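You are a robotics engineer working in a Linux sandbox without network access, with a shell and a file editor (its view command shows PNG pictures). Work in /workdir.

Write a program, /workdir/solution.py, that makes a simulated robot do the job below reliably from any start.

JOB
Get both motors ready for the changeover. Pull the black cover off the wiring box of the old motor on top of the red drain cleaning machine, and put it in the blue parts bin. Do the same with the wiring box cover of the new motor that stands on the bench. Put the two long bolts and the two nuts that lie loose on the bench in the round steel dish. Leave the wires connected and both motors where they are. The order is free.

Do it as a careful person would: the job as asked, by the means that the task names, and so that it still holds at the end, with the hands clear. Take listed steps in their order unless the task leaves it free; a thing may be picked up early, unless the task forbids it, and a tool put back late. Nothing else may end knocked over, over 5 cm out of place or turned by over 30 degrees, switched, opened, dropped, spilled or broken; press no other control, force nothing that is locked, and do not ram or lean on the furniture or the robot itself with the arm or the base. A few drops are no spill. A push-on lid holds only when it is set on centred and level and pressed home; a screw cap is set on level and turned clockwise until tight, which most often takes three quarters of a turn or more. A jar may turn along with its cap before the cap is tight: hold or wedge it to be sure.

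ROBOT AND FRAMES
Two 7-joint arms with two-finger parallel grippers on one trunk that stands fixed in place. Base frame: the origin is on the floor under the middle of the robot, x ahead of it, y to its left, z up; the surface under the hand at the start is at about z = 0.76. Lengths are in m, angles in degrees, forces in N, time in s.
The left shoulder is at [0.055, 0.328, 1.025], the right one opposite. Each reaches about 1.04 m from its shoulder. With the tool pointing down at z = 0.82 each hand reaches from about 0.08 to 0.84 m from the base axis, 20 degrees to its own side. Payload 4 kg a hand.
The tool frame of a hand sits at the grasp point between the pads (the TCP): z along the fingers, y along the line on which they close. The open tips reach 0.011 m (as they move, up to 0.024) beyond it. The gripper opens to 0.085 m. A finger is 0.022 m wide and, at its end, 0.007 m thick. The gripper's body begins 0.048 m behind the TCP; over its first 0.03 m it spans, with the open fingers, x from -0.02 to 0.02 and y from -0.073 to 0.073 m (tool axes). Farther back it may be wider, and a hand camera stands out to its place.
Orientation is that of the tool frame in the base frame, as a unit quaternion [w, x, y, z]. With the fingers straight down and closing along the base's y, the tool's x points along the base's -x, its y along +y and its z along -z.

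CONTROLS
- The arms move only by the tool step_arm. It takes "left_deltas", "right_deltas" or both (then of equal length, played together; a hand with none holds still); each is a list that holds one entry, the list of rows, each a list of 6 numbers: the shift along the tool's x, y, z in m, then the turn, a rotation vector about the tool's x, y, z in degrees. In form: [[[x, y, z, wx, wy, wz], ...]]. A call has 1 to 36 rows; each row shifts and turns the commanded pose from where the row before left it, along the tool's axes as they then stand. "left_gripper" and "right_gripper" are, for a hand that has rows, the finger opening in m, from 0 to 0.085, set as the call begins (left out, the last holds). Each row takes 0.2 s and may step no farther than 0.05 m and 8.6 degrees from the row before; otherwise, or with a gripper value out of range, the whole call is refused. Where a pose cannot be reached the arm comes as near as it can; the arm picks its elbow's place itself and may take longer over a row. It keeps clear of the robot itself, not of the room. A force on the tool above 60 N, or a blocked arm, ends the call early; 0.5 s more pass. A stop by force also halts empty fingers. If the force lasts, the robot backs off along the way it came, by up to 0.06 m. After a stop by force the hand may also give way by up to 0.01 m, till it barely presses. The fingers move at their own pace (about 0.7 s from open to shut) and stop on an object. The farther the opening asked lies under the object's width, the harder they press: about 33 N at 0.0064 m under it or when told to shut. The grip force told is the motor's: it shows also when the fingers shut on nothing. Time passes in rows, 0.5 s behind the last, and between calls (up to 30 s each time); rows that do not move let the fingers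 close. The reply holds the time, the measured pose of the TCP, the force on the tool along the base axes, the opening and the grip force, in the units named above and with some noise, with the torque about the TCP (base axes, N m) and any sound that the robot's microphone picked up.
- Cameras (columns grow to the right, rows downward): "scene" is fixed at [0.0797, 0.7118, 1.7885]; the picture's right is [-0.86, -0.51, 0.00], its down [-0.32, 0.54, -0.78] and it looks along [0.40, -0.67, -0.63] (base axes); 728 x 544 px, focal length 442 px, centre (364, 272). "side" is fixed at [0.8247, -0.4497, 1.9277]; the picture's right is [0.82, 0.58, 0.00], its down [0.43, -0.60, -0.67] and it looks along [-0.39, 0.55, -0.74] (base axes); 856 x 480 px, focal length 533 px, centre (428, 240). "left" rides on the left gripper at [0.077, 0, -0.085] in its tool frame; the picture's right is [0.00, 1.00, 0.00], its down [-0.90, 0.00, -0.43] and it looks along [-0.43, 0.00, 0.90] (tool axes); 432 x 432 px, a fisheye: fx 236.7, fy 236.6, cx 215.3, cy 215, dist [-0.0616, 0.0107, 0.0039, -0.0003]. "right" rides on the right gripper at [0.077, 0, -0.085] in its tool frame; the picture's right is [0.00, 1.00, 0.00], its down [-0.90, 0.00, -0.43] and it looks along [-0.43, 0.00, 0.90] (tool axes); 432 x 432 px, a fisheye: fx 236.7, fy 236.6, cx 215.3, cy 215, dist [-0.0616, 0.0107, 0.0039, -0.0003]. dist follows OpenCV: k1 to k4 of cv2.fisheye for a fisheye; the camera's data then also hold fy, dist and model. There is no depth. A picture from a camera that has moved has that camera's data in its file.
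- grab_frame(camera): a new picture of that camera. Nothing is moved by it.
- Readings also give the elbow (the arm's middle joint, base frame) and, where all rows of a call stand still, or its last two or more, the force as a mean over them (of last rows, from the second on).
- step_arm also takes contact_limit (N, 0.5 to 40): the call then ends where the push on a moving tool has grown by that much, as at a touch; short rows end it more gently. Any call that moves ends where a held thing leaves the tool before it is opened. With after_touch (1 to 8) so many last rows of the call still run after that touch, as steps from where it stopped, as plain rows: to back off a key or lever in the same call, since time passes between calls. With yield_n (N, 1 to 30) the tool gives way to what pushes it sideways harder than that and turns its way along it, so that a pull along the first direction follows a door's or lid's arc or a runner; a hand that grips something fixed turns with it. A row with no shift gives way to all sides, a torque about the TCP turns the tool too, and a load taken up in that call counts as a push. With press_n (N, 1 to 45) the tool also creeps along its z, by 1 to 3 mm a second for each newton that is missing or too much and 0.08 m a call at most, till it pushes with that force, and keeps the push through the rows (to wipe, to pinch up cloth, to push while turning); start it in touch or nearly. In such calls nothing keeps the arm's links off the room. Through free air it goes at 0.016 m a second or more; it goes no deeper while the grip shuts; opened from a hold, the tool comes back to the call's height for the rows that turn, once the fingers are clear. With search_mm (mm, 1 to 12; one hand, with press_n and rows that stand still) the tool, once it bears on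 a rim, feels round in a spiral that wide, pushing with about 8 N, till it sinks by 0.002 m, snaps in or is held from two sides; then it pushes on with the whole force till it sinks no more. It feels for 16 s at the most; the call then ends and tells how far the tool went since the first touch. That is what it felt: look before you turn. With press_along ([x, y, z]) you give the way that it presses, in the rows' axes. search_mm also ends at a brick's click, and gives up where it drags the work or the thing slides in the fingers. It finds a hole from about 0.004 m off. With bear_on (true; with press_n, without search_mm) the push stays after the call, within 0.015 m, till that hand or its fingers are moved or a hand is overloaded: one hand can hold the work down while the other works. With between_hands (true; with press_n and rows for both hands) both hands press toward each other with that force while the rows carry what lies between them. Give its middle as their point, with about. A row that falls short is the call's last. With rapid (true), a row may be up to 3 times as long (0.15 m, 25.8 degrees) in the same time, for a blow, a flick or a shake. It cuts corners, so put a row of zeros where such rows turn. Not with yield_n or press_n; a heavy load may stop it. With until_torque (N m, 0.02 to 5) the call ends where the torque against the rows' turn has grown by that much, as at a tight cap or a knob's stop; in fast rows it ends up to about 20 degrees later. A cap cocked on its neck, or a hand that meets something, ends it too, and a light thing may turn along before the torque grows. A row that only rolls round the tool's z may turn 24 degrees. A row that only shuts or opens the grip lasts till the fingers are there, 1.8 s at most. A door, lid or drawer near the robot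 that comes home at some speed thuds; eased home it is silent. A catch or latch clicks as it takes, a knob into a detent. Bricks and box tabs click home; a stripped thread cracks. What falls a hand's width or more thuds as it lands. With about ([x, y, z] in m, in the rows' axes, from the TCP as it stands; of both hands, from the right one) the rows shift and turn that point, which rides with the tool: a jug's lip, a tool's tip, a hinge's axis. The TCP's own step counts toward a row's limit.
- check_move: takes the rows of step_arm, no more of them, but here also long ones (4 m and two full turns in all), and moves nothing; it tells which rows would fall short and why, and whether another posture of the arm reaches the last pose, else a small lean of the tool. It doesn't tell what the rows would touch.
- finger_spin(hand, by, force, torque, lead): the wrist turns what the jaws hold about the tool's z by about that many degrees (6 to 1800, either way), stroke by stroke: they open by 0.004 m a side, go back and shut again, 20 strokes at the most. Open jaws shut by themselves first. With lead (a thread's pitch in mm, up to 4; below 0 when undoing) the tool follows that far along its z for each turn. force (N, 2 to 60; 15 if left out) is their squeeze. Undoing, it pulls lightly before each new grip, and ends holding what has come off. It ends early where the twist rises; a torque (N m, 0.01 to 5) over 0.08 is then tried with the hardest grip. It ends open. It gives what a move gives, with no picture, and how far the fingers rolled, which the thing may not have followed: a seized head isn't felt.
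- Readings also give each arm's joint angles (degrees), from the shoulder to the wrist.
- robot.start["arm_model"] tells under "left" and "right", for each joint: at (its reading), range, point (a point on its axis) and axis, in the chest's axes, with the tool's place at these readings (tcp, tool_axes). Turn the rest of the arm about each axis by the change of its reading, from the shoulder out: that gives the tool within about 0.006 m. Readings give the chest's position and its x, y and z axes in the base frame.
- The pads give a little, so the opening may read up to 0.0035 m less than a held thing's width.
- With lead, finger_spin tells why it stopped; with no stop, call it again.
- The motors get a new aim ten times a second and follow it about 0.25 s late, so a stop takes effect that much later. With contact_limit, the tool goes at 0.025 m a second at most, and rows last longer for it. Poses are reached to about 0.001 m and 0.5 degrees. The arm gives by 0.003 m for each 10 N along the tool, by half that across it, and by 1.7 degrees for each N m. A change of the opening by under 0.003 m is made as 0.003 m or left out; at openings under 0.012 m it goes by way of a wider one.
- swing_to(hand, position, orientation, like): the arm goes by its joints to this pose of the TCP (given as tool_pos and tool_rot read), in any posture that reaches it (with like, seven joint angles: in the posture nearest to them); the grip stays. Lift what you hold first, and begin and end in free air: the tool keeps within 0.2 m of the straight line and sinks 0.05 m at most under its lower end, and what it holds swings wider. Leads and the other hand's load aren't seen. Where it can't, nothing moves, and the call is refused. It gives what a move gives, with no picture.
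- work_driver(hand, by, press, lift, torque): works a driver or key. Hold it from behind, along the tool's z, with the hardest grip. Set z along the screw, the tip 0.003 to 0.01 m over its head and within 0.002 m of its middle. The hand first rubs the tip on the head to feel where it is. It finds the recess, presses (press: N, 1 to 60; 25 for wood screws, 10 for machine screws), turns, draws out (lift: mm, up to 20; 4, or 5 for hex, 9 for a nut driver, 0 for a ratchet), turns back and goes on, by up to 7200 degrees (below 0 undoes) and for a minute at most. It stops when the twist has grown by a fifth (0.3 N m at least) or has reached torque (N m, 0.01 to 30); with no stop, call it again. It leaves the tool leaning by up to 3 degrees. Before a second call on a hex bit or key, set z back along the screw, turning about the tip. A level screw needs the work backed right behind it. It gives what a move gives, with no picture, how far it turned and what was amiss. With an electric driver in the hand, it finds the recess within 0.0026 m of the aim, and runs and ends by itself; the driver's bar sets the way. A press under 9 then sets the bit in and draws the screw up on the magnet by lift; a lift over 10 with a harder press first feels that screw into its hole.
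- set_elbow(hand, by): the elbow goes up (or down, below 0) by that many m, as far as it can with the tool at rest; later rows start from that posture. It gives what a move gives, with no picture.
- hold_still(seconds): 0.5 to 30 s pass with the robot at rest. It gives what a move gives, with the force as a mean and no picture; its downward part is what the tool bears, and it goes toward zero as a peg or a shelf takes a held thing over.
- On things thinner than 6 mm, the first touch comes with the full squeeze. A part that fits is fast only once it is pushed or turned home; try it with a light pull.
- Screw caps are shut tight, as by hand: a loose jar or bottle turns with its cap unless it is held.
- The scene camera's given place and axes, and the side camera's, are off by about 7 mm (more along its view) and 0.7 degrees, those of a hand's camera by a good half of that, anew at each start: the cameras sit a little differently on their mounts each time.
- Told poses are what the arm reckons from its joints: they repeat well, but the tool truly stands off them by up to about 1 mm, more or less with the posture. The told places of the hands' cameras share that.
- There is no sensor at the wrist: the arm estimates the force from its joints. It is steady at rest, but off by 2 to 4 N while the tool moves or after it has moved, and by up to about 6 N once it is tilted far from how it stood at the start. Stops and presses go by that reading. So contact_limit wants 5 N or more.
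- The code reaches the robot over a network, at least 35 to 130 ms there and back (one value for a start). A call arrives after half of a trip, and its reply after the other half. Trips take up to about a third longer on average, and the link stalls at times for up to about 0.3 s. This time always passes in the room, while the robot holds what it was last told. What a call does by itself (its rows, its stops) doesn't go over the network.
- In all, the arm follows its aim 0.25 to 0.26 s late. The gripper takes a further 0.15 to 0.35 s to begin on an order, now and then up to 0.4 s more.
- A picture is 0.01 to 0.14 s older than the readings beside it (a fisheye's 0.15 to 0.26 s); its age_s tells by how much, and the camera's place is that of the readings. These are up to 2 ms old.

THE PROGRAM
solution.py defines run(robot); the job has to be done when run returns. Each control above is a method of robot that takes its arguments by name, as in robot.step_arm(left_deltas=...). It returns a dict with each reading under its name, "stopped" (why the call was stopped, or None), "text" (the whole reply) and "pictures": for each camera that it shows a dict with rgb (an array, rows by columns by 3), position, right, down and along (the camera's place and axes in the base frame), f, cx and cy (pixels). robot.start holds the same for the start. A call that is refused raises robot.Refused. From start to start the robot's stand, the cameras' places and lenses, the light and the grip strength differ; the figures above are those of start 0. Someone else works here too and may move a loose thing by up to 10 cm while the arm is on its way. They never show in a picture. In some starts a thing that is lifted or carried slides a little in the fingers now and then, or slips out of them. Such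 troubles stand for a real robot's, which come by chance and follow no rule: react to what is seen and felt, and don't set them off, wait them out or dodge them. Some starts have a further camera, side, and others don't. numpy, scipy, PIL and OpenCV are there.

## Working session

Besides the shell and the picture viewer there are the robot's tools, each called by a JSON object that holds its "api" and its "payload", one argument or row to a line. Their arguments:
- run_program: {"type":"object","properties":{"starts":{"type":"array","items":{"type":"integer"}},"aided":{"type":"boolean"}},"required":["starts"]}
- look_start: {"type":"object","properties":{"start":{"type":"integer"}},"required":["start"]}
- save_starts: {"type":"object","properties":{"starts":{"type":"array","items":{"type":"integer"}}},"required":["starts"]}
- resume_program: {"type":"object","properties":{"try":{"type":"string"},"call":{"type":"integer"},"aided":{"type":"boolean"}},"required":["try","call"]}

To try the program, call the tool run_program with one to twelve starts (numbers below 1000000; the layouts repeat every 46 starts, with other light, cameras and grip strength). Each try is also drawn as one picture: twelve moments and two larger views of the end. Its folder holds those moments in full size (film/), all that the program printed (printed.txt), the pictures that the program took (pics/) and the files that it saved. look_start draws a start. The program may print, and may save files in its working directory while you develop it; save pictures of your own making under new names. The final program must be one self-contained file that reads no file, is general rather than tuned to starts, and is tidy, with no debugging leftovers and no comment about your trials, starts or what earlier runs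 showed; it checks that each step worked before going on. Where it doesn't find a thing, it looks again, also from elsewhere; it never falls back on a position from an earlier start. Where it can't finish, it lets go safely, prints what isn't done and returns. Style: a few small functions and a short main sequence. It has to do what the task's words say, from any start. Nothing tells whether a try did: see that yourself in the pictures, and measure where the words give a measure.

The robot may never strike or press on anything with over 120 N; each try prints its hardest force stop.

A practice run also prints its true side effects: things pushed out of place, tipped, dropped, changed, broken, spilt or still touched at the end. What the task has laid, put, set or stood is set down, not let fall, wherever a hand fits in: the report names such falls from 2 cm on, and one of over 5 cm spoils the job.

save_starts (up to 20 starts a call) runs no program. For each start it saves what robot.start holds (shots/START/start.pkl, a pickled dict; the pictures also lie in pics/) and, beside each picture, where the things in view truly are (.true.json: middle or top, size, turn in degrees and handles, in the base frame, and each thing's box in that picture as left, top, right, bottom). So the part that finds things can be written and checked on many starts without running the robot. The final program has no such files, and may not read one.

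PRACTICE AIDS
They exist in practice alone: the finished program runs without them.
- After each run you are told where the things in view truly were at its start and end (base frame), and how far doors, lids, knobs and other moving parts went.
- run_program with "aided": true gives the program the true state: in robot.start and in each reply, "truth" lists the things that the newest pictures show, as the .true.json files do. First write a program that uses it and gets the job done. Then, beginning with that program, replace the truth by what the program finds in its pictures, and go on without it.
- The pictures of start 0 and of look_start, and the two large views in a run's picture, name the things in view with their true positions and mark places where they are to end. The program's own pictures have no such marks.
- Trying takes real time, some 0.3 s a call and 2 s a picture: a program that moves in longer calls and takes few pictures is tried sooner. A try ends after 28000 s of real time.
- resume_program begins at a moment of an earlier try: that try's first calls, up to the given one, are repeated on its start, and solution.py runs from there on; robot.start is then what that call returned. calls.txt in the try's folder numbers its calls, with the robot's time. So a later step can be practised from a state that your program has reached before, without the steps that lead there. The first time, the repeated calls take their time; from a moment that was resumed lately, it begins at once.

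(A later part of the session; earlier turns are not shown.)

```bash
cd /workdir && ls && ls dev runs && wc -l dev/*.py && cat dev/see.py
```

```text
dev
pics
runs
shots
solution.py
start0
summ.py
v
dev:
a1.py
a10.py
a2.py
a3.py
a4.py
a5.py
a6.py
a7.py
a8.py
a9.py
act.py
b1.py
b2.py
b3.py
b4.py
b5.py
b6.py
b7.py
b8.py
b9.py
core.py
hook.py
hook_truth.py
lg.py
lib.py
see.py
show.py
t1.py
t2.py
t3.py
t4.py
t5.py
ut.py

runs:
004_start9
005_start9
006_start9
007_start9
008_start5
009_start10
010_start0
011_start1
011_start2
011_start3
011_start4
011_start6
011_start7
   18 dev/a1.py
   12 dev/a10.py
   21 dev/a2.py
   17 dev/a3.py
   12 dev/a4.py
   19 dev/a5.py
   38 dev/a6.py
   17 dev/a7.py
   20 dev/a8.py
   14 dev/a9.py
  441 dev/act.py
   27 dev/b1.py
   17 dev/b2.py
   21 dev/b3.py
    9 dev/b4.py
    5 dev/b5.py
   12 dev/b6.py
   36 dev/b7.py
   45 dev/b8.py
   26 dev/b9.py
   69 dev/core.py
   36 dev/hook.py
    5 dev/hook_truth.py
   15 dev/lg.py
   94 dev/lib.py
  406 dev/see.py
   14 dev/show.py
   21 dev/t1.py
   11 dev/t2.py
   16 dev/t3.py
   26 dev/t4.py
   30 dev/t5.py
   37 dev/ut.py
 1607 total
"""Takes both wiring box covers to the parts bin, and the loose bolts and nuts to the dish."""
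import itertools
from collections import namedtuple

import cv2
import numpy as np
from scipy import ndimage
from scipy.spatial.transform import Rotation

BENCH = 0.76
X, Y, Z = np.eye(3)
OPEN = 0.085

Pose = namedtuple("Pose", "pos rot")
Thing = namedtuple("Thing", "kind x y yaw")


# ---------------------------------------------------------------- geometry

def unit(v):
    v = np.asarray(v, float)
    return v / (np.linalg.norm(v, axis=-1, keepdims=True) + 1e-12)


def turn(axis, degrees):
    return Rotation.from_rotvec(np.multiply.outer(np.radians(degrees), axis)).as_matrix()


def angle_between(a, b):
    return np.degrees(Rotation.from_matrix(a.T @ b).magnitude())


def carried(pose, points):
    """Points given in the pose's own frame, in the base frame."""
    return pose.pos + np.asarray(points) @ pose.rot.T


def compose(outer, inner):
    return Pose(carried(outer, inner.pos), outer.rot @ inner.rot)


def inverse(pose):
    return Pose(-pose.pos @ pose.rot, pose.rot.T)


def shifted(pose, by):
    return Pose(pose.pos + by, pose.rot)


def on_bench(places):
    return np.c_[places[:, :2], np.full(len(places), BENCH)]


def standing(thing):
    return Pose(np.array([thing.x, thing.y, BENCH]), turn(Z, thing.yaw))


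def block(low, high, count=2):
    """A grid of points that fills a box."""
    return np.array(list(itertools.product(*np.linspace(low, high, count).T)))


def outline(*corners, count=8):
    """Points along a polyline, each with the line's direction there."""
    corners = np.array(corners, float)
    share = (np.arange(count)[:, None] + 0.5) / count
    return np.concatenate([np.stack([a + share * (b - a), np.tile(unit(b - a), (count, 1))], 1)
                           for a, b in zip(corners, corners[1:])])


def arc(centre, u, v, degrees):
    return outline(*(centre + np.outer(np.cos(np.radians(degrees)), u) + np.outer(np.sin(np.radians(degrees)), v)),
                   count=1)


def moved(edges, pos, rot):
    """An outline at one pose or at each of many."""
    out = (edges.reshape(-1, 3) @ np.swapaxes(rot, -1, -2)).reshape(rot.shape[:-2] + edges.shape)
    out[..., 0, :] += pos[..., None, :]
    return out


def best_fit(score, guess, spread, tries=1200, rounds=9):
    """Coarse-to-fine random search; score(candidates, scale) gets a scale that falls from 1."""
    rng = np.random.default_rng(0)
    best = np.atleast_2d(np.array(guess, float))
    for scale in 0.55 ** np.arange(rounds):
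        seeds = best[rng.integers(len(best), size=tries)]
        batch = np.vstack([best, seeds + rng.uniform(-1, 1, seeds.shape) * spread * scale])
        marks = score(batch, scale)
        best = batch[np.argsort(-marks)[:max(6, int(40 * scale))]]
    return best[0], marks.max()


# ---------------------------------------------------------------- shapes, each in its own frame

# A cover's x runs along its length, its y across it and its z out of its face, where its origin is.
COVER_HALF = np.array([0.0595, 0.04, 0.0])
COVER_DEPTH = 0.007
COVER_EDGES = outline(*(COVER_HALF * [[1, 1, 0], [1, -1, 0], [-1, -1, 0], [-1, 1, 0], [1, 1, 0]]), count=16)
COVER_LEAN = turn(Y, 12) @ np.column_stack([Y, -Z, -X])
COVER_ON_MOTOR = Pose(np.array([0.0, 0.0, 0.103]), COVER_LEAN)
COVER_ON_MACHINE = Pose(np.array([0.0, 0.0, 0.501]), turn(X, 13) @ COVER_LEAN)
TUBE_RADIUS = 0.014
MACHINE_TUBES = np.concatenate([
    outline([-0.038, 0.2, 0.018], [-0.038, -0.18, 0.018], count=24),
    outline([-0.038, -0.2, 0.06], [-0.038, -0.148, 0.555], count=24),
    outline([-0.038, -0.1, 0.37], [-0.038, 0.09, 0.414], count=24),
    outline([-0.02, 0.168, 0.018], [0.112, 0.168, 0.018], [0.114, 0.132, 0.24], count=12)])

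BIN_FLOOR = 0.004
DISH_RADIUS, DISH_RIM, DISH_FLOOR = 0.059, 0.034, 0.011
DISH_EDGES = arc([0, 0, DISH_RIM], DISH_RADIUS * X, DISH_RADIUS * Y, np.arange(0, 361, 6))

# Each thing as boxes, given by their lowest and highest corner.
BOXES = {"bin": [([-0.118, 0.068, 0], [0.117, 0.076, 0.125]), ([-0.118, -0.076, 0], [0.117, -0.068, 0.125]),
                 ([0.107, -0.075, 0], [0.117, 0.075, 0.125]), ([-0.114, -0.075, 0], [-0.108, 0.075, 0.066]),
                 ([-0.113, -0.072, 0], [0.113, 0.072, BIN_FLOOR])],
         "motor": [([0.002, -0.059, 0.1], [0.06, 0.059, 0.139]), ([-0.008, -0.059, 0.062], [0.05, 0.059, 0.1]),
                   ([0.09, -0.145, 0.055], [0.134, -0.09, 0.095]), ([0.085, 0.09, 0.112], [0.11, 0.1, 0.138])]
         + [([0.112 - x, -0.09, 0.075 - z], [0.112 + x, 0.09, 0.075 + z])
            for x, z in ((0.074, 0.022), (0.054, 0.054), (0.022, 0.074))],
         "machine": [([-0.055, -0.22, 0], [0.3, 0.21, 0.58]), ([-0.09, -0.32, 0], [0, -0.1, 0.4])],
         "dish": [([-x, -y, 0], [x, y, DISH_RIM]) for x, y in ((0.06, 0.022), (0.022, 0.06), (0.046, 0.046))],
         "cover": [(-COVER_HALF, COVER_HALF + COVER_DEPTH * Z)],
         "bolt": [([-0.029, -0.01, 0], [0.029, 0.01, 0.017])],
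         "nut": [([-0.009, -0.009, 0], [0.009, 0.009, 0.008])]}


def flank(inside, outside, along):
    """Three points on a part's edge and three on the bench beside them."""
    return [[np.add(point, share * np.array(along)) for share in (-1, 0, 1)] for point in (inside, outside)]


PART_SHAPES = {
    "bolt": np.array([flank([x, s * 0.002, 0.009], [x, s * 0.011, 0.009], 0.005 * X)
                      for x in (-0.02, -0.005, 0.01) for s in (-1, 1)]
                     + [flank([0.0255, s * 0.005, 0.009], [0.0255, s * 0.017, 0.009], 0.002 * X) for s in (-1, 1)]
                     + [flank([s * 0.026, 0, 0.009], [s * 0.038, 0, 0.009], 0.002 * Y) for s in (-1, 1)]),
    "nut": np.array([flank([0.0065, 0, 0.006], [0.015, 0, 0.004], 0.002 * Y) @ turn(Z, a) for a in range(0, 360, 45)])}


def tip_reach(width):
    """How far the finger tips stand beyond the TCP at an opening."""
    return np.sqrt(0.057 ** 2 - (width / 2 - 0.005) ** 2) - 0.033


def hand_blocks(width):
    """The gripper, wrist and camera as boxes in the tool frame."""
    half, tip = width / 2, tip_reach(width)
    return [([-0.011, half, tip - 0.038], [0.011, half + 0.011, tip]),
            ([-0.011, -half - 0.011, tip - 0.038], [0.011, -half, tip]),
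            ([-0.02, half - 0.004, tip - 0.06], [0.02, half + 0.033, tip - 0.036]),
            ([-0.02, -half - 0.033, tip - 0.06], [0.02, -half + 0.004, tip - 0.036]),
            ([-0.02, -0.074, -0.09], [0.02, 0.074, -0.044]),
            ([-0.038, -0.038, -0.3], [0.038, 0.038, -0.095]),
            ([-0.052, -0.018, -0.115], [-0.03, 0.018, -0.08]),
            ([0.035, -0.008, -0.12], [0.068, 0.008, -0.1]),
            ([0.066, -0.016, -0.108], [0.092, 0.016, -0.081]),
            ([0.035, -0.046, -0.168], [0.072, 0.046, -0.138])]


# ---------------------------------------------------------------- seeing

def sample(image, at):
    flat = at.reshape(-1, at.shape[-2], 2).astype(np.float32)
    return cv2.remap(image, flat, None, cv2.INTER_LINEAR).reshape(at.shape[:-1] + image.shape[2:])


def seen_mean(values, seen):
    """The mean of what can be seen, marked down where that is little."""
    return (values * seen).sum(-1) / (0.85 * seen.sum(-1) + 0.15 * seen.shape[-1])


def ramp(value, low, high):
    return np.clip((value - low) / (high - low), 0, 1).astype(np.float32)


class View:
    """A hand camera's picture, with what each pixel is like and where it looks."""

    def __init__(self, picture, tool, width, mount, held=None):
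        self.cam, self.tool = picture, tool
        self.axes = np.array([picture["right"], picture["down"], picture["along"]], float)
        self.eye = picture["position"] + tool.rot @ mount
        log = np.log(cv2.GaussianBlur(picture["rgb"].astype(np.float32), (0, 0), 0.6) + 10)
        self.light, self.warm = log.mean(2), log[..., 0] - log[..., 2]
        rows, cols = np.indices(self.light.shape)
        u, v = (cols - picture["cx"]) / picture["f"], (rows - picture["cy"]) / picture["fy"]
        off_axis = np.interp(np.hypot(u, v), self.bent(np.linspace(0, 1.5, 100)), np.linspace(0, 1.5, 100))
        self.sight = unit(np.dstack([u, v, np.hypot(u, v) / np.tan(off_axis + 1e-9) + 1e-9])) @ self.axes
        self.free = np.float32(np.hypot(u, v) < 1)
        for low, high in hand_blocks(width)[:5]:
            self.hide(carried(tool, block(np.maximum(low, [-1, -1, -0.075]), high, 3)), self.free)
        self.free_of_hand = self.free.copy()
        if held is not None:
            self.hide(carried(tool, carried(held, block(-1.15 * COVER_HALF - 0.008 * Z, 1.15 * COVER_HALF, 4))),
                      self.free)
        self.red = ramp(log[..., 0] - log[..., 1], 0.45, 0.7) * self.free
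        self.blue = ramp(-self.warm, 0.1, 0.5) * ramp(log[..., 2] - log[..., 1], 0.1, 0.3) * self.free
        plain = (self.free > 0) & (self.red == 0)
        self.wood_warm = np.percentile(self.warm[plain], 80)
        wood_light = np.median(self.light[plain & (self.warm > 0.8 * self.wood_warm)])
        self.wood = ramp(self.warm / self.wood_warm, 0.4, 0.75) * (1 - self.red) * self.free
        self.dark = ramp(wood_light - self.light, 0.55, 0.95) * (1 - self.blue) * (1 - self.red) * self.free
        self.metal = (1 - self.wood) * (1 - self.blue) * (1 - self.red) * (1 - self.dark) * self.free

    def hide(self, points, mask):
        hull = cv2.convexHull(np.int32(self.pixels(points).round()))
        cv2.fillConvexPoly(mask, hull, 0)
        cv2.polylines(mask, [hull], True, 0, 5)

    def without(self, things):
        """The mask of the pixels that show neither the hand nor any of the things."""
        free = self.free.copy()
        for thing in things:
            for box in BOXES[thing.kind]:
                self.hide(carried(standing(thing), block(*box, 4)), free)
        return free

    def bent(self, angle):
        return angle * np.polyval([*self.cam["dist"][::-1], 1], angle ** 2)

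    def pixels(self, points):
        x, y, z = np.moveaxis((points - self.eye) @ self.axes.T, -1, 0)
        r = np.hypot(x, y) + 1e-9
        k = self.bent(np.minimum(np.arctan2(r, z), 1.5)) / r
        return np.stack([self.cam["cx"] + self.cam["f"] * k * x, self.cam["cy"] + self.cam["fy"] * k * y], -1)

    def sides(self, edges, gap):
        """The pixels to the left and to the right of each edge point."""
        at = self.pixels(edges[..., 0, :])
        across = gap * unit(self.pixels(edges[..., 0, :] + 1e-3 * edges[..., 1, :]) - at)[..., ::-1] * [-1, 1]
        return at - across, at + across

    def steps(self, image, edges, gap, free=None):
        """The image's step across each edge point, from its left to its right, and whether that can be seen."""
        left, right = self.sides(edges, gap)
        free = self.free if free is None else free
        return sample(image, right) - sample(image, left), sample(free, left) * sample(free, right)

    def plan(self, height, cell):
        """A grid of level points below the camera, and where each is in the picture."""
        span = 1.5 * (self.eye[2] - BENCH - height)
        xs, ys = (np.arange(c - span, c + span, cell) for c in self.eye[:2])
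        points = np.stack(np.broadcast_arrays(xs[:, None], ys, BENCH + height), -1)
        return points, self.pixels(points)


def camera_offset(view):
    """How far the camera truly sits from its told place, judged by the open finger pads."""
    edges, signs = [], []
    for s in (-1, 1):
        strip = [[0.0097, s * y, z] for y, z in ((0.0505, -0.003), (0.0505, -0.0253), (0.045, -0.0253), (0.045, 0.0097))]
        rim = [[0.0097, s * 0.0505, 0.0097], [0.0097, s * 0.0425, 0.0097], [-0.0097, s * 0.0425, 0.0097],
               [-0.0097, s * 0.0425, -0.008]]
        edges += [outline(*strip), outline(*rim)]
        signs += [s] * 48
    edges = np.concatenate(edges)

    def score(offsets, scale):
        at = moved(edges, view.tool.pos - offsets @ view.tool.rot.T, np.tile(view.tool.rot, (len(offsets), 1, 1)))
        return np.tanh(view.steps(view.light, at, max(1, 4 * scale))[0] * signs / 0.7).mean(1)

    return best_fit(score, np.zeros(3), 0.01)


def disc(radius):
    rows, cols = np.indices((2 * radius + 1,) * 2) - radius
    return np.uint8(np.hypot(rows, cols) <= radius)


def fit_boxes(view, kind, patch):
    """Fits a thing so that sight lines to a patch meet its boxes and those to bare wood pass by."""
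    rng, picked = np.random.default_rng(0), []
    for own, other in ((patch, ~patch & (view.free > 0)), (view.wood > 0.9, patch)):
        weight = (own / (5 + ndimage.distance_transform_edt(~other)) ** 1.5).ravel() + 1e-12
        picked.append(rng.choice(own.size, 200, p=weight / weight.sum()))
    lines = view.sight.reshape(-1, 3)[np.concatenate(picked)]
    boxes = np.float32(BOXES[kind])

    def score(poses, scale):
        rot = turn(Z, poses[:, 2])
        eye = np.float32((view.eye - on_bench(poses))[:, None] @ rot).T
        per_metre = np.float32(1 / (lines @ rot + 1e-9)).T.copy()
        met = False
        for low, high in boxes[..., None, None]:
            a, b = (low - eye) * per_metre, (high - eye) * per_metre
            met = met | (np.minimum(a, b).max(0, initial=0) < np.maximum(a, b).min(0))
        return (met.T == (np.arange(400) < 200)).mean(1)

    middle, line = boxes.mean((0, 1)), view.sight[patch].mean(0)
    guess = view.eye + line * (BENCH + middle[2] - view.eye[2]) / line[2] - middle
    pose, mark = best_fit(score, [*guess[:2], 0], [0.09, 0.09, 90], tries=500, rounds=10)
    return Thing(kind, *pose), mark


def find_by_colour(view, kind, colour, things, least):
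    """The best fit of a thing to the wide patches of its colour that no other thing accounts for."""
    mask = np.uint8(colour * view.without(things) * (view.sight[..., 2] < -0.6) > 0.5)
    labels, count = ndimage.label(cv2.morphologyEx(mask, cv2.MORPH_OPEN, disc(4)))
    fits = []
    for patch in (labels == i + 1 for i in range(count)):
        around = (cv2.dilate(np.uint8(patch), disc(8)) > patch) & (view.free > 0)
        if patch.sum() > 1000 and view.wood[around].mean() > 0.25:
            thing, mark = fit_boxes(view, kind, patch)
            tops = np.concatenate([block([*low[:2], high[2]], high) for low, high in BOXES[kind]])
            note(kind, np.array(thing[1:]), mark, sample(view.free, view.pixels(carried(standing(thing), tops))).mean())
            if mark > least and sample(view.free, view.pixels(carried(standing(thing), tops))).mean() > 0.4:
                fits.append((mark, thing))
    return max(fits)[1] if fits else None


def find_machine(view):
    soft = {}

    def score(poses, scale):
        red = soft.setdefault(scale, cv2.GaussianBlur(view.red, (0, 0), max(1.5, 14 * scale)))
        tubes = moved(MACHINE_TUBES, on_bench(poses), turn(Z, poses[:, 2]))
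        middle = tubes[..., 0, :]
        aside = (1.5 + 4 * scale) * TUBE_RADIUS * unit(np.cross(middle - view.eye, tubes[..., 1, :]))
        on, left, right = (sample(red, view.pixels(middle + s * aside)) for s in (0, -1, 1))
        return (on - (left ** 2 + right ** 2) / 2).mean(1)

    pose, mark = best_fit(score, [0.75, 0.1, 0], [0.25, 0.4, 30], tries=2000, rounds=11)
    note("machine", pose, mark)
    return Thing("machine", *pose) if mark > 0.4 else None


def fit_cover(views, guess, spread):
    """Fits a cover's outline; spread is in its own frame, three shifts and three turns. Tells how well."""
    soft = {}

    def poses(changes):
        turns = Rotation.from_rotvec(changes[..., 3:], degrees=True).as_matrix()
        return Pose(carried(guess, changes[..., :3]), guess.rot @ turns)

    def score(changes, scale):
        gap, edges, marks = max(1.2, 6 * scale), moved(COVER_EDGES, *poses(changes)), 0
        for view in views:
            light = soft.setdefault((view, gap), cv2.GaussianBlur(view.light, (0, 0), gap / 2))
            steps = np.multiply(*view.steps(light, edges, gap, view.free_of_hand)).reshape(len(changes), -1, 4).mean(2)
            marks = marks + np.sqrt(np.abs(steps)).mean(1)
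        return marks / len(views)

    change, mark = best_fit(score, np.zeros(6), np.array(spread), rounds=10)
    return poses(change), mark


def find_dish(view):
    points, at = view.plan(DISH_RIM, 0.004)
    free = sample(view.free, at)

    def share(image, kernel):
        total, seen = (cv2.filter2D(values, -1, kernel / kernel.sum()) for values in (sample(image, at), free))
        return total / (0.85 * seen + 0.15)

    match = share(view.metal + 0.5 * view.dark, disc(13)) * share(view.wood, disc(20) - np.pad(disc(16), 4))

    def score(places, scale):
        edges = moved(DISH_EDGES, on_bench(places), np.tile(np.eye(3), (len(places), 1, 1)))
        step, seen = view.steps(view.warm, edges, max(1.2, 5 * scale))
        return seen_mean(np.tanh(2 * step / view.wood_warm), seen)

    place, mark = best_fit(score, points.reshape(-1, 3)[match.argmax(), :2], 0.015, tries=300)
    note("dish", place, (round(float(mark), 2), round(float(match.max()), 2)))
    return Thing("dish", *place, 0.0) if mark > 0.42 and match.max() > 0.5 else None


def find_parts(view, things):
    """The bolts and nuts that lie on the bench; a bolt's yaw points to its head."""
    free = view.without(things)
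    points, at = view.plan(0.007, 0.002)
    warm, seen = sample(view.warm, at), sample(free, at)
    ground = cv2.medianBlur(np.uint8(np.clip(warm, 0, 1.2) * 200), 25) / np.float32(200)
    pale = cv2.GaussianBlur(seen * (ground - warm) * sample(view.metal + view.wood, at), (0, 0), 2)
    peaks = (pale == cv2.dilate(pale, disc(5))) & (pale > 0.2 * ground) & (ground > 0.3 * view.wood_warm)
    found = []
    for place in points[peaks][np.argsort(-pale[peaks])[:16], :2]:
        if all(np.hypot(*(place - part[1:3])) > PART_SHAPES[part.kind][..., 0].max() for part in found):
            found += fit_part(view, free, "bolt", place) or fit_part(view, free, "nut", place)
    return found


def fit_part(view, free, kind, place):
    """Fits a part near a place, by how much less warm it is than the wood on each of its sides."""
    shape = PART_SHAPES[kind]

    def contrasts(poses):
        points = shape.reshape(-1, 3) @ turn(Z, poses[:, 2]).transpose(0, 2, 1)
        at = view.pixels(points + on_bench(poses)[:, None])
        inside, outside = np.moveaxis(sample(view.warm, at).reshape(-1, *shape.shape[:3]).mean(3), 2, 0)
        seen = sample(free, at).reshape(len(poses), len(shape), -1).min(2)
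        steel = sample(1 - view.dark - view.blue, at).reshape(-1, *shape.shape[:3])[:, :, 0].mean((1, 2))
        contrast = (outside - inside) / np.maximum(outside, 0.4 * view.wood_warm)
        return np.where(seen > 0.5, np.minimum(contrast, 1), 0.3) * np.minimum(1, 1.5 * steel[:, None])

    def score(poses, scale):
        contrast = contrasts(poses)
        return contrast.mean(1) + 0.5 * contrast.min(1)

    reach = shape[:, 0, :, 0].max()
    pose, _ = best_fit(score, [*place, 0], [reach, reach, 180], tries=int(5e4 * reach), rounds=8)
    contrast = contrasts(pose[None])[0]
    note(kind, pose, np.sort(contrast).round(2))
    return [Thing(kind, *pose)] if contrast.mean() > 0.45 and contrast.min() > 0.2 else []
```

```bash
cd /workdir && cat dev/act.py
```

```text
# ---------------------------------------------------------------- moving

class Trouble(Exception):
    """A step that did not work out."""


def aim(pos, along, camera_side):
    """The tool pose with the fingers along one direction and the camera toward another."""
    z = unit(along)
    x = unit(camera_side - z * (z @ camera_side))
    return Pose(np.array(pos, float), np.column_stack([x, np.cross(z, x), z]))


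def downward(pos, heading, lean=0):
    """Fingers down, camera toward the heading; a lean tips the wrist away from the camera's side."""
    side = turn(Z, heading) @ X
    return aim(pos, side * np.tan(np.radians(lean)) - Z, side)


def at_height(pose, height):
    return Pose(np.array([*pose.pos[:2], BENCH + height]), pose.rot)


def way(start, goals, wrist, step, swing):
    """Poses in small steps through the goals, rolling the way that the last joint has room for."""
    poses = [start]
    for goal in goals:
        pos, rot = poses[-1]
        change = Rotation.from_matrix(rot.T @ goal.rot).as_quat()
        roll = np.degrees(2 * np.arctan2(change[2], change[3]))
        roll = min(roll + np.array([-720, -360, 0, 360, 720]), key=lambda r: abs(r) / 4 + abs(wrist + r))
        lean = Rotation.from_matrix(rot.T @ goal.rot @ turn(Z, -roll)).as_rotvec(degrees=True)
        count = int(max(np.linalg.norm(goal.pos - pos) / step, np.hypot(roll, np.linalg.norm(lean)) / swing)) + 1
        poses += [Pose(pos + t * (goal.pos - pos), rot @ turn(lean, t) @ turn(Z, t * roll))
                  for t in np.arange(1, count + 1) / count]
        wrist += roll
    return poses


def rows_of(poses):
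    changes = (compose(inverse(a), b) for a, b in zip(poses, poses[1:]))
    return [[*pos.tolist(), *Rotation.from_matrix(rot).as_rotvec(degrees=True).tolist()] for pos, rot in changes]


def filled(low, high):
    """Points that fill a box closely enough to find a thin wall in it."""
    axes = [np.linspace(a, b, int((b - a) / 0.009) + 2) for a, b in zip(low, high)]
    return np.stack(np.meshgrid(*axes), -1).reshape(-1, 3)


def hand_points(width, cover=None):
    points = [filled(*box) for box in hand_blocks(width)]
    return np.concatenate(points + ([] if cover is None else [carried(cover, COVER_POINTS)]))


def clearance(pose, points, things):
    """The least room between any of the things and points that ride with the tool."""
    room = [1.0]
    for thing in things:
        local = carried(compose(inverse(standing(thing)), pose), points)
        room += [np.maximum(low - local, local - high).max(1).min() for low, high in BULK[thing.kind]]
    return min(room)


COVER_POINTS = filled(-COVER_HALF - COVER_DEPTH * Z, COVER_HALF)


class Hand:
    """One arm with its gripper and camera; every move is checked."""

    def __init__(self, robot, side):
        self.robot, self.side, self.readings = robot, side, dict(robot.start)
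        self.asked, self.cover, self.middle = OPEN, None, np.zeros(3)
        self.mount = np.zeros(3)
        self.mount = camera_offset(self.look())[0]

    def call(self, control, **arguments):
        try:
            self.readings.update(control(**arguments))
        except self.robot.Refused as refusal:
            raise Trouble(f"refused: {refusal}") from None
        return self.readings["stopped"]

    def read(self, name):
        return self.readings[f"{self.side}_{name}"]

    @property
    def pose(self):
        w, x, y, z = self.read("tool_rot")
        return Pose(np.array(self.read("tool_pos")), Rotation.from_quat([x, y, z, w]).as_matrix())

    @property
    def holding(self):
        return self.read("width") > self.asked + 0.004

    def way(self, goals, step=0.04, swing=8):
        return way(self.pose, goals, self.read("joint angles")[6], step, swing)

    def reaches(self, *goals):
        rows = rows_of(self.way(goals, 0.2, 45))
        return "every row is in reach" in self.robot.check_move(**{f"{self.side}_deltas": [rows]})["text"]

    def play(self, rows, **options):
        for first in range(0, len(rows), 36):
            if self.call(self.robot.step_arm, **{f"{self.side}_deltas": [rows[first:first + 36]]}, **options):
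                break
        return self.readings["stopped"]

    def go(self, *goals, step=0.04, within=0.006):
        stopped = self.play(rows_of(self.way(goals, step)))
        miss = np.linalg.norm(self.pose.pos - goals[-1].pos)
        if stopped or miss > within or angle_between(self.pose.rot, goals[-1].rot) > 500 * within:
            raise Trouble(stopped or "a move fell short")

    def feel(self, goal):
        """Goes slowly till it touches something; tells how far it is from the goal."""
        self.play(rows_of(self.way([goal], 0.005)), contact_limit=6)
        return np.linalg.norm(self.pose.pos - goal.pos)

    def grip(self, width):
        self.asked = width
        self.play([[0] * 6] * 4, **{f"{self.side}_gripper": width})

    def look(self):
        self.call(self.robot.hold_still, seconds=0.5)
        self.call(self.robot.grab_frame, camera=self.side)
        return View(self.readings["pictures"][self.side], self.pose, self.read("width"), self.mount, self.cover)

    def swing(self, goal, like):
        x, y, z, w = Rotation.from_matrix(goal.rot).as_quat().tolist()
        self.call(self.robot.swing_to, hand=self.side, position=goal.pos.tolist(), orientation=[w, x, y, z], like=like)


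# ---------------------------------------------------------------- finding the things

CLEAR = 0.26  # the height over the bench at which the hand passes over all that stands on it
PARKED = downward([0.33, -0.55, 1.15], 180)
HOME = downward([0.37, 0.3, 1.13], 0)
ACROSS = [70, 12, 70, 90, -10, 90, -10]  # joint angles at home from which the left arm reaches far to the right
BENCH_LOOKOUTS = [downward([x, y, 1.05], -90, 25) for x in (0.42, 0.34) for y in (0.28, 0.02, -0.2)]
MACHINE_LOOKOUTS = [aim(pos, along, Y) for pos, along in (([0.43, 0.2, 1.17], [1, 0.2, -0.7]),
                                                          ([0.44, 0.27, 1.27], [1, 0, -0.5]),
                                                          ([0.42, 0.08, 1.2], [1, 0.1, -0.7]))]
FINDERS = {"bin": find_bin, "dish": find_dish, "motor": find_motor, "machine": find_machine}


def rise(hand):
    if hand.pose.pos[2] < BENCH + CLEAR - 0.01:
        hand.go(at_height(hand.pose, CLEAR), within=0.03)


def travel(hand, goal):
    """Goes over the top of things to a pose, changing the arm's posture first if that is needed."""
    rise(hand)
    over = at_height(goal, max(CLEAR, goal.pos[2] - BENCH))
    if goal.pos[1] < 0.1 and goal.pos[2] < 1.1 and hand.read("joint angles")[0] < 0:
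        hand.go(HOME)
        hand.swing(HOME, ACROSS)
    hand.go(over, goal)


def search(hand, things, kind):
    """Looks for a thing from one lookout after the other, the most promising first."""
    lookouts = MACHINE_LOOKOUTS if kind == "machine" else BENCH_LOOKOUTS
    if kind in things and kind != "machine":
        lookouts = sorted(lookouts, key=lambda at: np.linalg.norm(carried(at, 0.1 * X)[:2] - things[kind][1:3]))
    for lookout in lookouts:
        travel(hand, lookout)
        if spot(hand, things, kind):
            return things[kind]
    raise Trouble(f"the {kind} is not to be seen")


def spot(hand, things, kind):
    thing = FINDERS[kind](hand.look())
    if thing:
        things[kind] = thing
    return thing


def apart(a, b):
    return np.hypot(a.x - b.x, a.y - b.y)


def loose_parts(view, things):
    return find_parts(view, [things[kind] for kind in ("bin", "dish", "motor") if kind in things])


def survey(hand, things, lookouts):
    """Notes where the bin, the dish and the new motor stand, and tells which parts lie loose."""
    sightings = []
    for lookout in lookouts:
        travel(hand, lookout)
        view = hand.look()
        seen = [thing for kind in ("bin", "dish", "motor") if (thing := FINDERS[kind](view))]
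        seen += find_parts(view, seen)
        sightings += [(np.hypot(*(view.eye[:2] - thing[1:3])), thing) for thing in seen]
    nearest_first = [thing for distance, thing in sorted(sightings) if distance < 0.35]
    things.update({thing.kind: thing for thing in nearest_first[::-1] if thing.kind in FINDERS})
    parts = []
    for thing in nearest_first:
        if thing.kind not in FINDERS and all(apart(thing, part) > 0.02 for part in parts):
            parts.append(thing)
    return parts


# ---------------------------------------------------------------- bolts and nuts

HOVER = 0.06
PART_OPEN = 0.04
PART_WIDTH = {"bolt": (0.006, 0.021), "nut": (0.012, 0.021)}
DISH_SPOTS = {"nut": [(0.028, 0), (-0.028, 0)], "bolt": [(0, 0.022), (0, -0.022)]}


def on_floor(pose, floor):
    """The pose at the height where the shut finger tips just clear a floor."""
    return at_height(pose, floor + 0.0015 - carried(pose, FINGER_TIPS)[:, 2].min() + pose.pos[2])


FINGER_TIPS = np.concatenate([block(*box) for box in hand_blocks(0.01)[:2]])


def best_reachable(hand, options, points, obstacles, wanted_room):
    """Of the poses in reach, the best for room, uprightness and ease of the wrist."""
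    def cost(pose):
        cramped = max(0, wanted_room - clearance(pose, points, obstacles))
        return 150 * cramped + 4 * np.hypot(*pose.rot[:2, 2]) - pose.rot[0, 0] / 2 + pose.rot[1, 0] / 4

    for pose in sorted(options, key=cost)[:12]:
        if hand.reaches(at_height(pose, hand.pose.pos[2] - BENCH), shifted(pose, HOVER * Z), pose):
            return pose
    raise Trouble("that place is out of reach")


def grasp_for(hand, part, obstacles):
    middle = carried(standing(part), [0.005 if part.kind == "bolt" else 0, 0, 0.005])
    options = []
    for yaw, lean in itertools.product(range(0, 360, 180 if part.kind == "bolt" else 60), (0, 15, -15, 30, -30)):
        pose = downward(middle, part.yaw + yaw + (0 if part.kind == "bolt" else 90), lean)
        options.append(on_floor(shifted(pose, -0.018 * pose.rot[:, 2]), 0))
    return best_reachable(hand, options, hand_points(PART_OPEN), obstacles, 0.025)


def hover(hand, goal, obstacles):
    """Goes to just over a pose, keeping as low as the things on the way allow."""
    points = hand_points(hand.read("width"))
    over = goal.pos[2] - BENCH + HOVER
    for height in np.arange(over, CLEAR, 0.04):
        route = [at_height(hand.pose, height), at_height(goal, height)]
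        level = way(route[0], route[1:], hand.read("joint angles")[6], 0.03, 15)
        if hand.pose.pos[2] < BENCH + height + 0.05 and all(clearance(pose, points, obstacles) > 0.012 for pose in level):
            return hand.go(*route, at_height(goal, over))
    return travel(hand, at_height(goal, over))


def pick_part(hand, things, part, others):
    """Grips a part after checking from close by where it lies now; tells its pose in the hand."""
    hand.grip(OPEN)
    for _ in range(4):
        grasp = grasp_for(hand, part, [*things.values(), *others])
        hover(hand, grasp, things.values())
        seen = [found for found in loose_parts(hand.look(), things) if found.kind == part.kind]
        before, part = part, min(seen, key=lambda found: apart(found, part), default=None)
        if part is None:
            raise Trouble(f"the {before.kind} is no longer there")
        if apart(before, part) < 0.012:
            break
        others = [other for other in others if apart(other, part) > 0.015]
    hand.grip(PART_OPEN)
    grasp = grasp_for(hand, part, [*things.values(), *others])
    hand.go(shifted(grasp, HOVER * Z), shifted(grasp, 0.02 * Z))
    if hand.feel(grasp) > 0.003:
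        raise Trouble(f"the fingers met something over the {part.kind}")
    hand.grip(0)
    least, most = PART_WIDTH[part.kind]
    if not least < hand.read("width") < most:
        raise Trouble(f"the {part.kind} was missed")
    hand.middle = compose(inverse(hand.pose), standing(part)).pos + 0.005 * hand.pose.rot[2]


def put_part(hand, things, kind, middle, count):
    """Sets the held part down on its own spot in the dish."""
    lean = np.degrees(np.arcsin(hand.pose.rot[2, 0]))
    for _ in range(4):
        dish = things["dish"]
        options = [on_floor(downward([dish.x, dish.y, 0], heading, lean), DISH_FLOOR) for heading in range(-135, 91, 45)]
        over = best_reachable(hand, options, hand_points(0.03), [t for t in things.values() if t != dish], 0.05)
        level = np.column_stack([unit(np.cross(over.rot[:, 1], -Z)), over.rot[:, 1]])
        hover(hand, shifted(over, level @ [-0.025, 0]), things.values())
        if apart(spot(hand, things, "dish") or search(hand, things, "dish"), dish) < 0.012:
            break
    place = [*things["dish"][1:3], 0] + level @ DISH_SPOTS[kind][count % 2]
    goal = on_floor(Pose(place - over.rot @ (middle * [1, 0, 1]), over.rot), DISH_FLOOR - 0.009)
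    hand.go(shifted(goal, 0.05 * Z), step=0.02)
    if not 0.003 < hand.feel(goal) < 0.029 or not hand.holding:
        raise Trouble("the dish's floor was not felt")
    hand.grip(hand.read("width") + 0.008)
    hand.go(shifted(goal, HOVER * Z))


def tried(name, step, *arguments):
    """Runs a step and tells whether it worked."""
    try:
        step(*arguments)
    except Trouble as trouble:
        print(f"{name}: {trouble}")
        return False
    return True


def let_go(hand):
    """Ends with the hand open and raised; what it still holds is first set down."""
    if hand.holding:
        travel(hand, at_height(downward(hand.pose.pos, np.degrees(np.arctan2(*hand.pose.rot[1::-1, 0]))), CLEAR))
        hand.feel(at_height(hand.pose, 0))
        hand.grip(min(OPEN, hand.read("width") + 0.008))
    hand.cover = None
    rise(hand)
    hand.grip(OPEN)


def deliver(hand, name, put, *arguments):
    """Keeps at putting the held thing in its place for as long as it is held."""
    done = any(hand.holding and tried(name, put, hand, *arguments) for _ in range(4))
    tried(name, let_go, hand)
    return done


def stow_parts(hand, things):
    """Takes loose parts to the dish till none is to be seen; tells how many of each got there."""
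    counts = {"bolt": 0, "nut": 0}
    for _ in range(10):
        parts = survey(hand, things, BENCH_LOOKOUTS[1:2]) or survey(hand, things, BENCH_LOOKOUTS[:3])
        if not parts and min(counts.values()) < 2:
            parts = survey(hand, things, BENCH_LOOKOUTS[3:])
        if not parts:
            break
        part, *others = sorted(parts, key=lambda part: part.kind == "bolt")
        tried(part.kind, pick_part, hand, things, part, others)
        counts[part.kind] += deliver(hand, part.kind, put_part, things, part.kind, hand.middle, counts[part.kind])
    return counts


# ---------------------------------------------------------------- covers

COVER_GRIP = 0.07
Mount = namedtuple("Mount", "holder cover end slants entry")
MOUNTS = {"old": Mount("machine", COVER_ON_MACHINE, 1, (12, 20, 5, 28), [-0.1, 0, 0.02]),
          "new": Mount("motor", COVER_ON_MOTOR, -1, (25, 32, 38, 44, 50), [0, 0.04, 0.15])}


def cover_grasp(cover, end, slant):
    """The pads on the cover's long sides near one end, the fingers slanting toward that end."""
    along, out = end * cover.rot[:, 0], cover.rot[:, 2]
    return aim(cover.pos + (0.032 + slant / 4000) * along + 0.0045 * out, along * np.tan(np.radians(slant)) - out, along)


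def cover_route(cover, mount, slant):
    """The poses on the way to a mounted cover: entry, full view of it, close view, grasp."""
    grasp = cover_grasp(cover, mount.end, slant)
    facing = shifted(grasp, -0.05 * grasp.rot[:, 2] - 0.05 * mount.end * cover.rot[:, 0])
    return shifted(facing, mount.entry), facing, shifted(grasp, -0.028 * grasp.rot[:, 2]), grasp


def pull_cover(hand, things, mount):
    hand.grip(OPEN)
    cover = compose(standing(search(hand, things, mount.holder)), mount.cover)
    slant = next((slant for slant in mount.slants if hand.reaches(*cover_route(cover, mount, slant))), None)
    if slant is None:
        raise Trouble("the cover is out of reach")
    hand.go(*cover_route(cover, mount, slant)[:2])
    views = [hand.look()]
    cover, mark = fit_mounted(views, cover, [0.015, 0.015, 0.015, 2, 2, 2])
    hand.go(cover_route(cover, mount, slant)[2])
    views.append(hand.look())
    cover, mark = fit_mounted(views, cover, [0.004, 0.004, 0.004, 1, 1, 1])
    entry, facing, close, grasp = cover_route(cover, mount, slant)
    hand.go(close)
    if hand.feel(grasp) > 0.003:
        raise Trouble("a finger met the cover")
    hand.grip(COVER_GRIP)
    if not hand.holding:
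        raise Trouble("the cover was missed")
    hand.cover = compose(inverse(hand.pose), cover)
    hand.go(shifted(grasp, 0.014 * cover.rot[:, 2]), step=0.004)
    hand.go(facing, entry, step=0.02)
    if not hand.holding:
        raise Trouble("the cover slipped")


def cover_place(hand, bin_):
    """The pose that lays the held cover as flat on the bin's floor as the walls allow."""
    points = hand_points(OPEN, hand.cover)
    low = np.concatenate([carried(hand.cover, COVER_POINTS)] + [block(*box) for box in hand_blocks(OPEN)[:4]])
    heading = min(bin_.yaw + 90, bin_.yaw - 90, key=lambda h: -turn(Z, h)[:, 0] @ hand.pose.rot[:, 0])
    options = []
    for lean in range(-10, 50, 3):
        pose = downward([bin_.x, bin_.y, BENCH], heading, lean)
        pose = shifted(pose, (BENCH + BIN_FLOOR - carried(pose, low)[:, 2].min()) * Z)
        pose = shifted(pose, (pose.pos - carried(pose, hand.cover.pos)) * [1, 1, 0])
        for aside in np.arange(-0.02, 0.021, 0.002):
            option = shifted(pose, aside * turn(Z, heading)[:, 0])
            room = clearance(option, points, [bin_])
            options.append((carried(option, hand.cover.pos)[2] + 5 * max(0, 0.007 - room), room, lean, option))
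    mark, room, lean, pose = min(options, key=lambda option: option[0])
    note("place", mark - BENCH, room, lean)
    return pose


def put_cover(hand, things):
    heading = 90 * np.sign(hand.pose.rot[1, 0])
    for _ in range(4):
        before = things["bin"]
        travel(hand, at_height(downward([before.x, before.y, 0], heading, 20), 0.2))
        if apart(spot(hand, things, "bin") or search(hand, things, "bin"), before) < 0.012:
            break
    goal = cover_place(hand, things["bin"])
    hand.go(at_height(goal, 0.2), shifted(goal, 0.11 * Z))
    find_bin(hand.look())
    if hand.feel(goal) > 0.019 or not hand.holding:
        raise Trouble("the cover did not get to the bin's floor")
    hand.grip(OPEN)
    hand.cover = None
    rise(hand)
    hand.look()


def run(robot):
    Hand(robot, "right").go(PARKED)
    hand, things = Hand(robot, "left"), {}
    search(hand, things, "machine")
    survey(hand, things, BENCH_LOOKOUTS[:3])
    print(stow_parts(hand, things))
    for name, mount in MOUNTS.items():
        if not tried(name, pull_cover, hand, things, mount):
            hand.look()
        if not deliver(hand, name, put_cover, things):
            survey(hand, things, BENCH_LOOKOUTS[:3])
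    survey(hand, things, BENCH_LOOKOUTS[:3])
```

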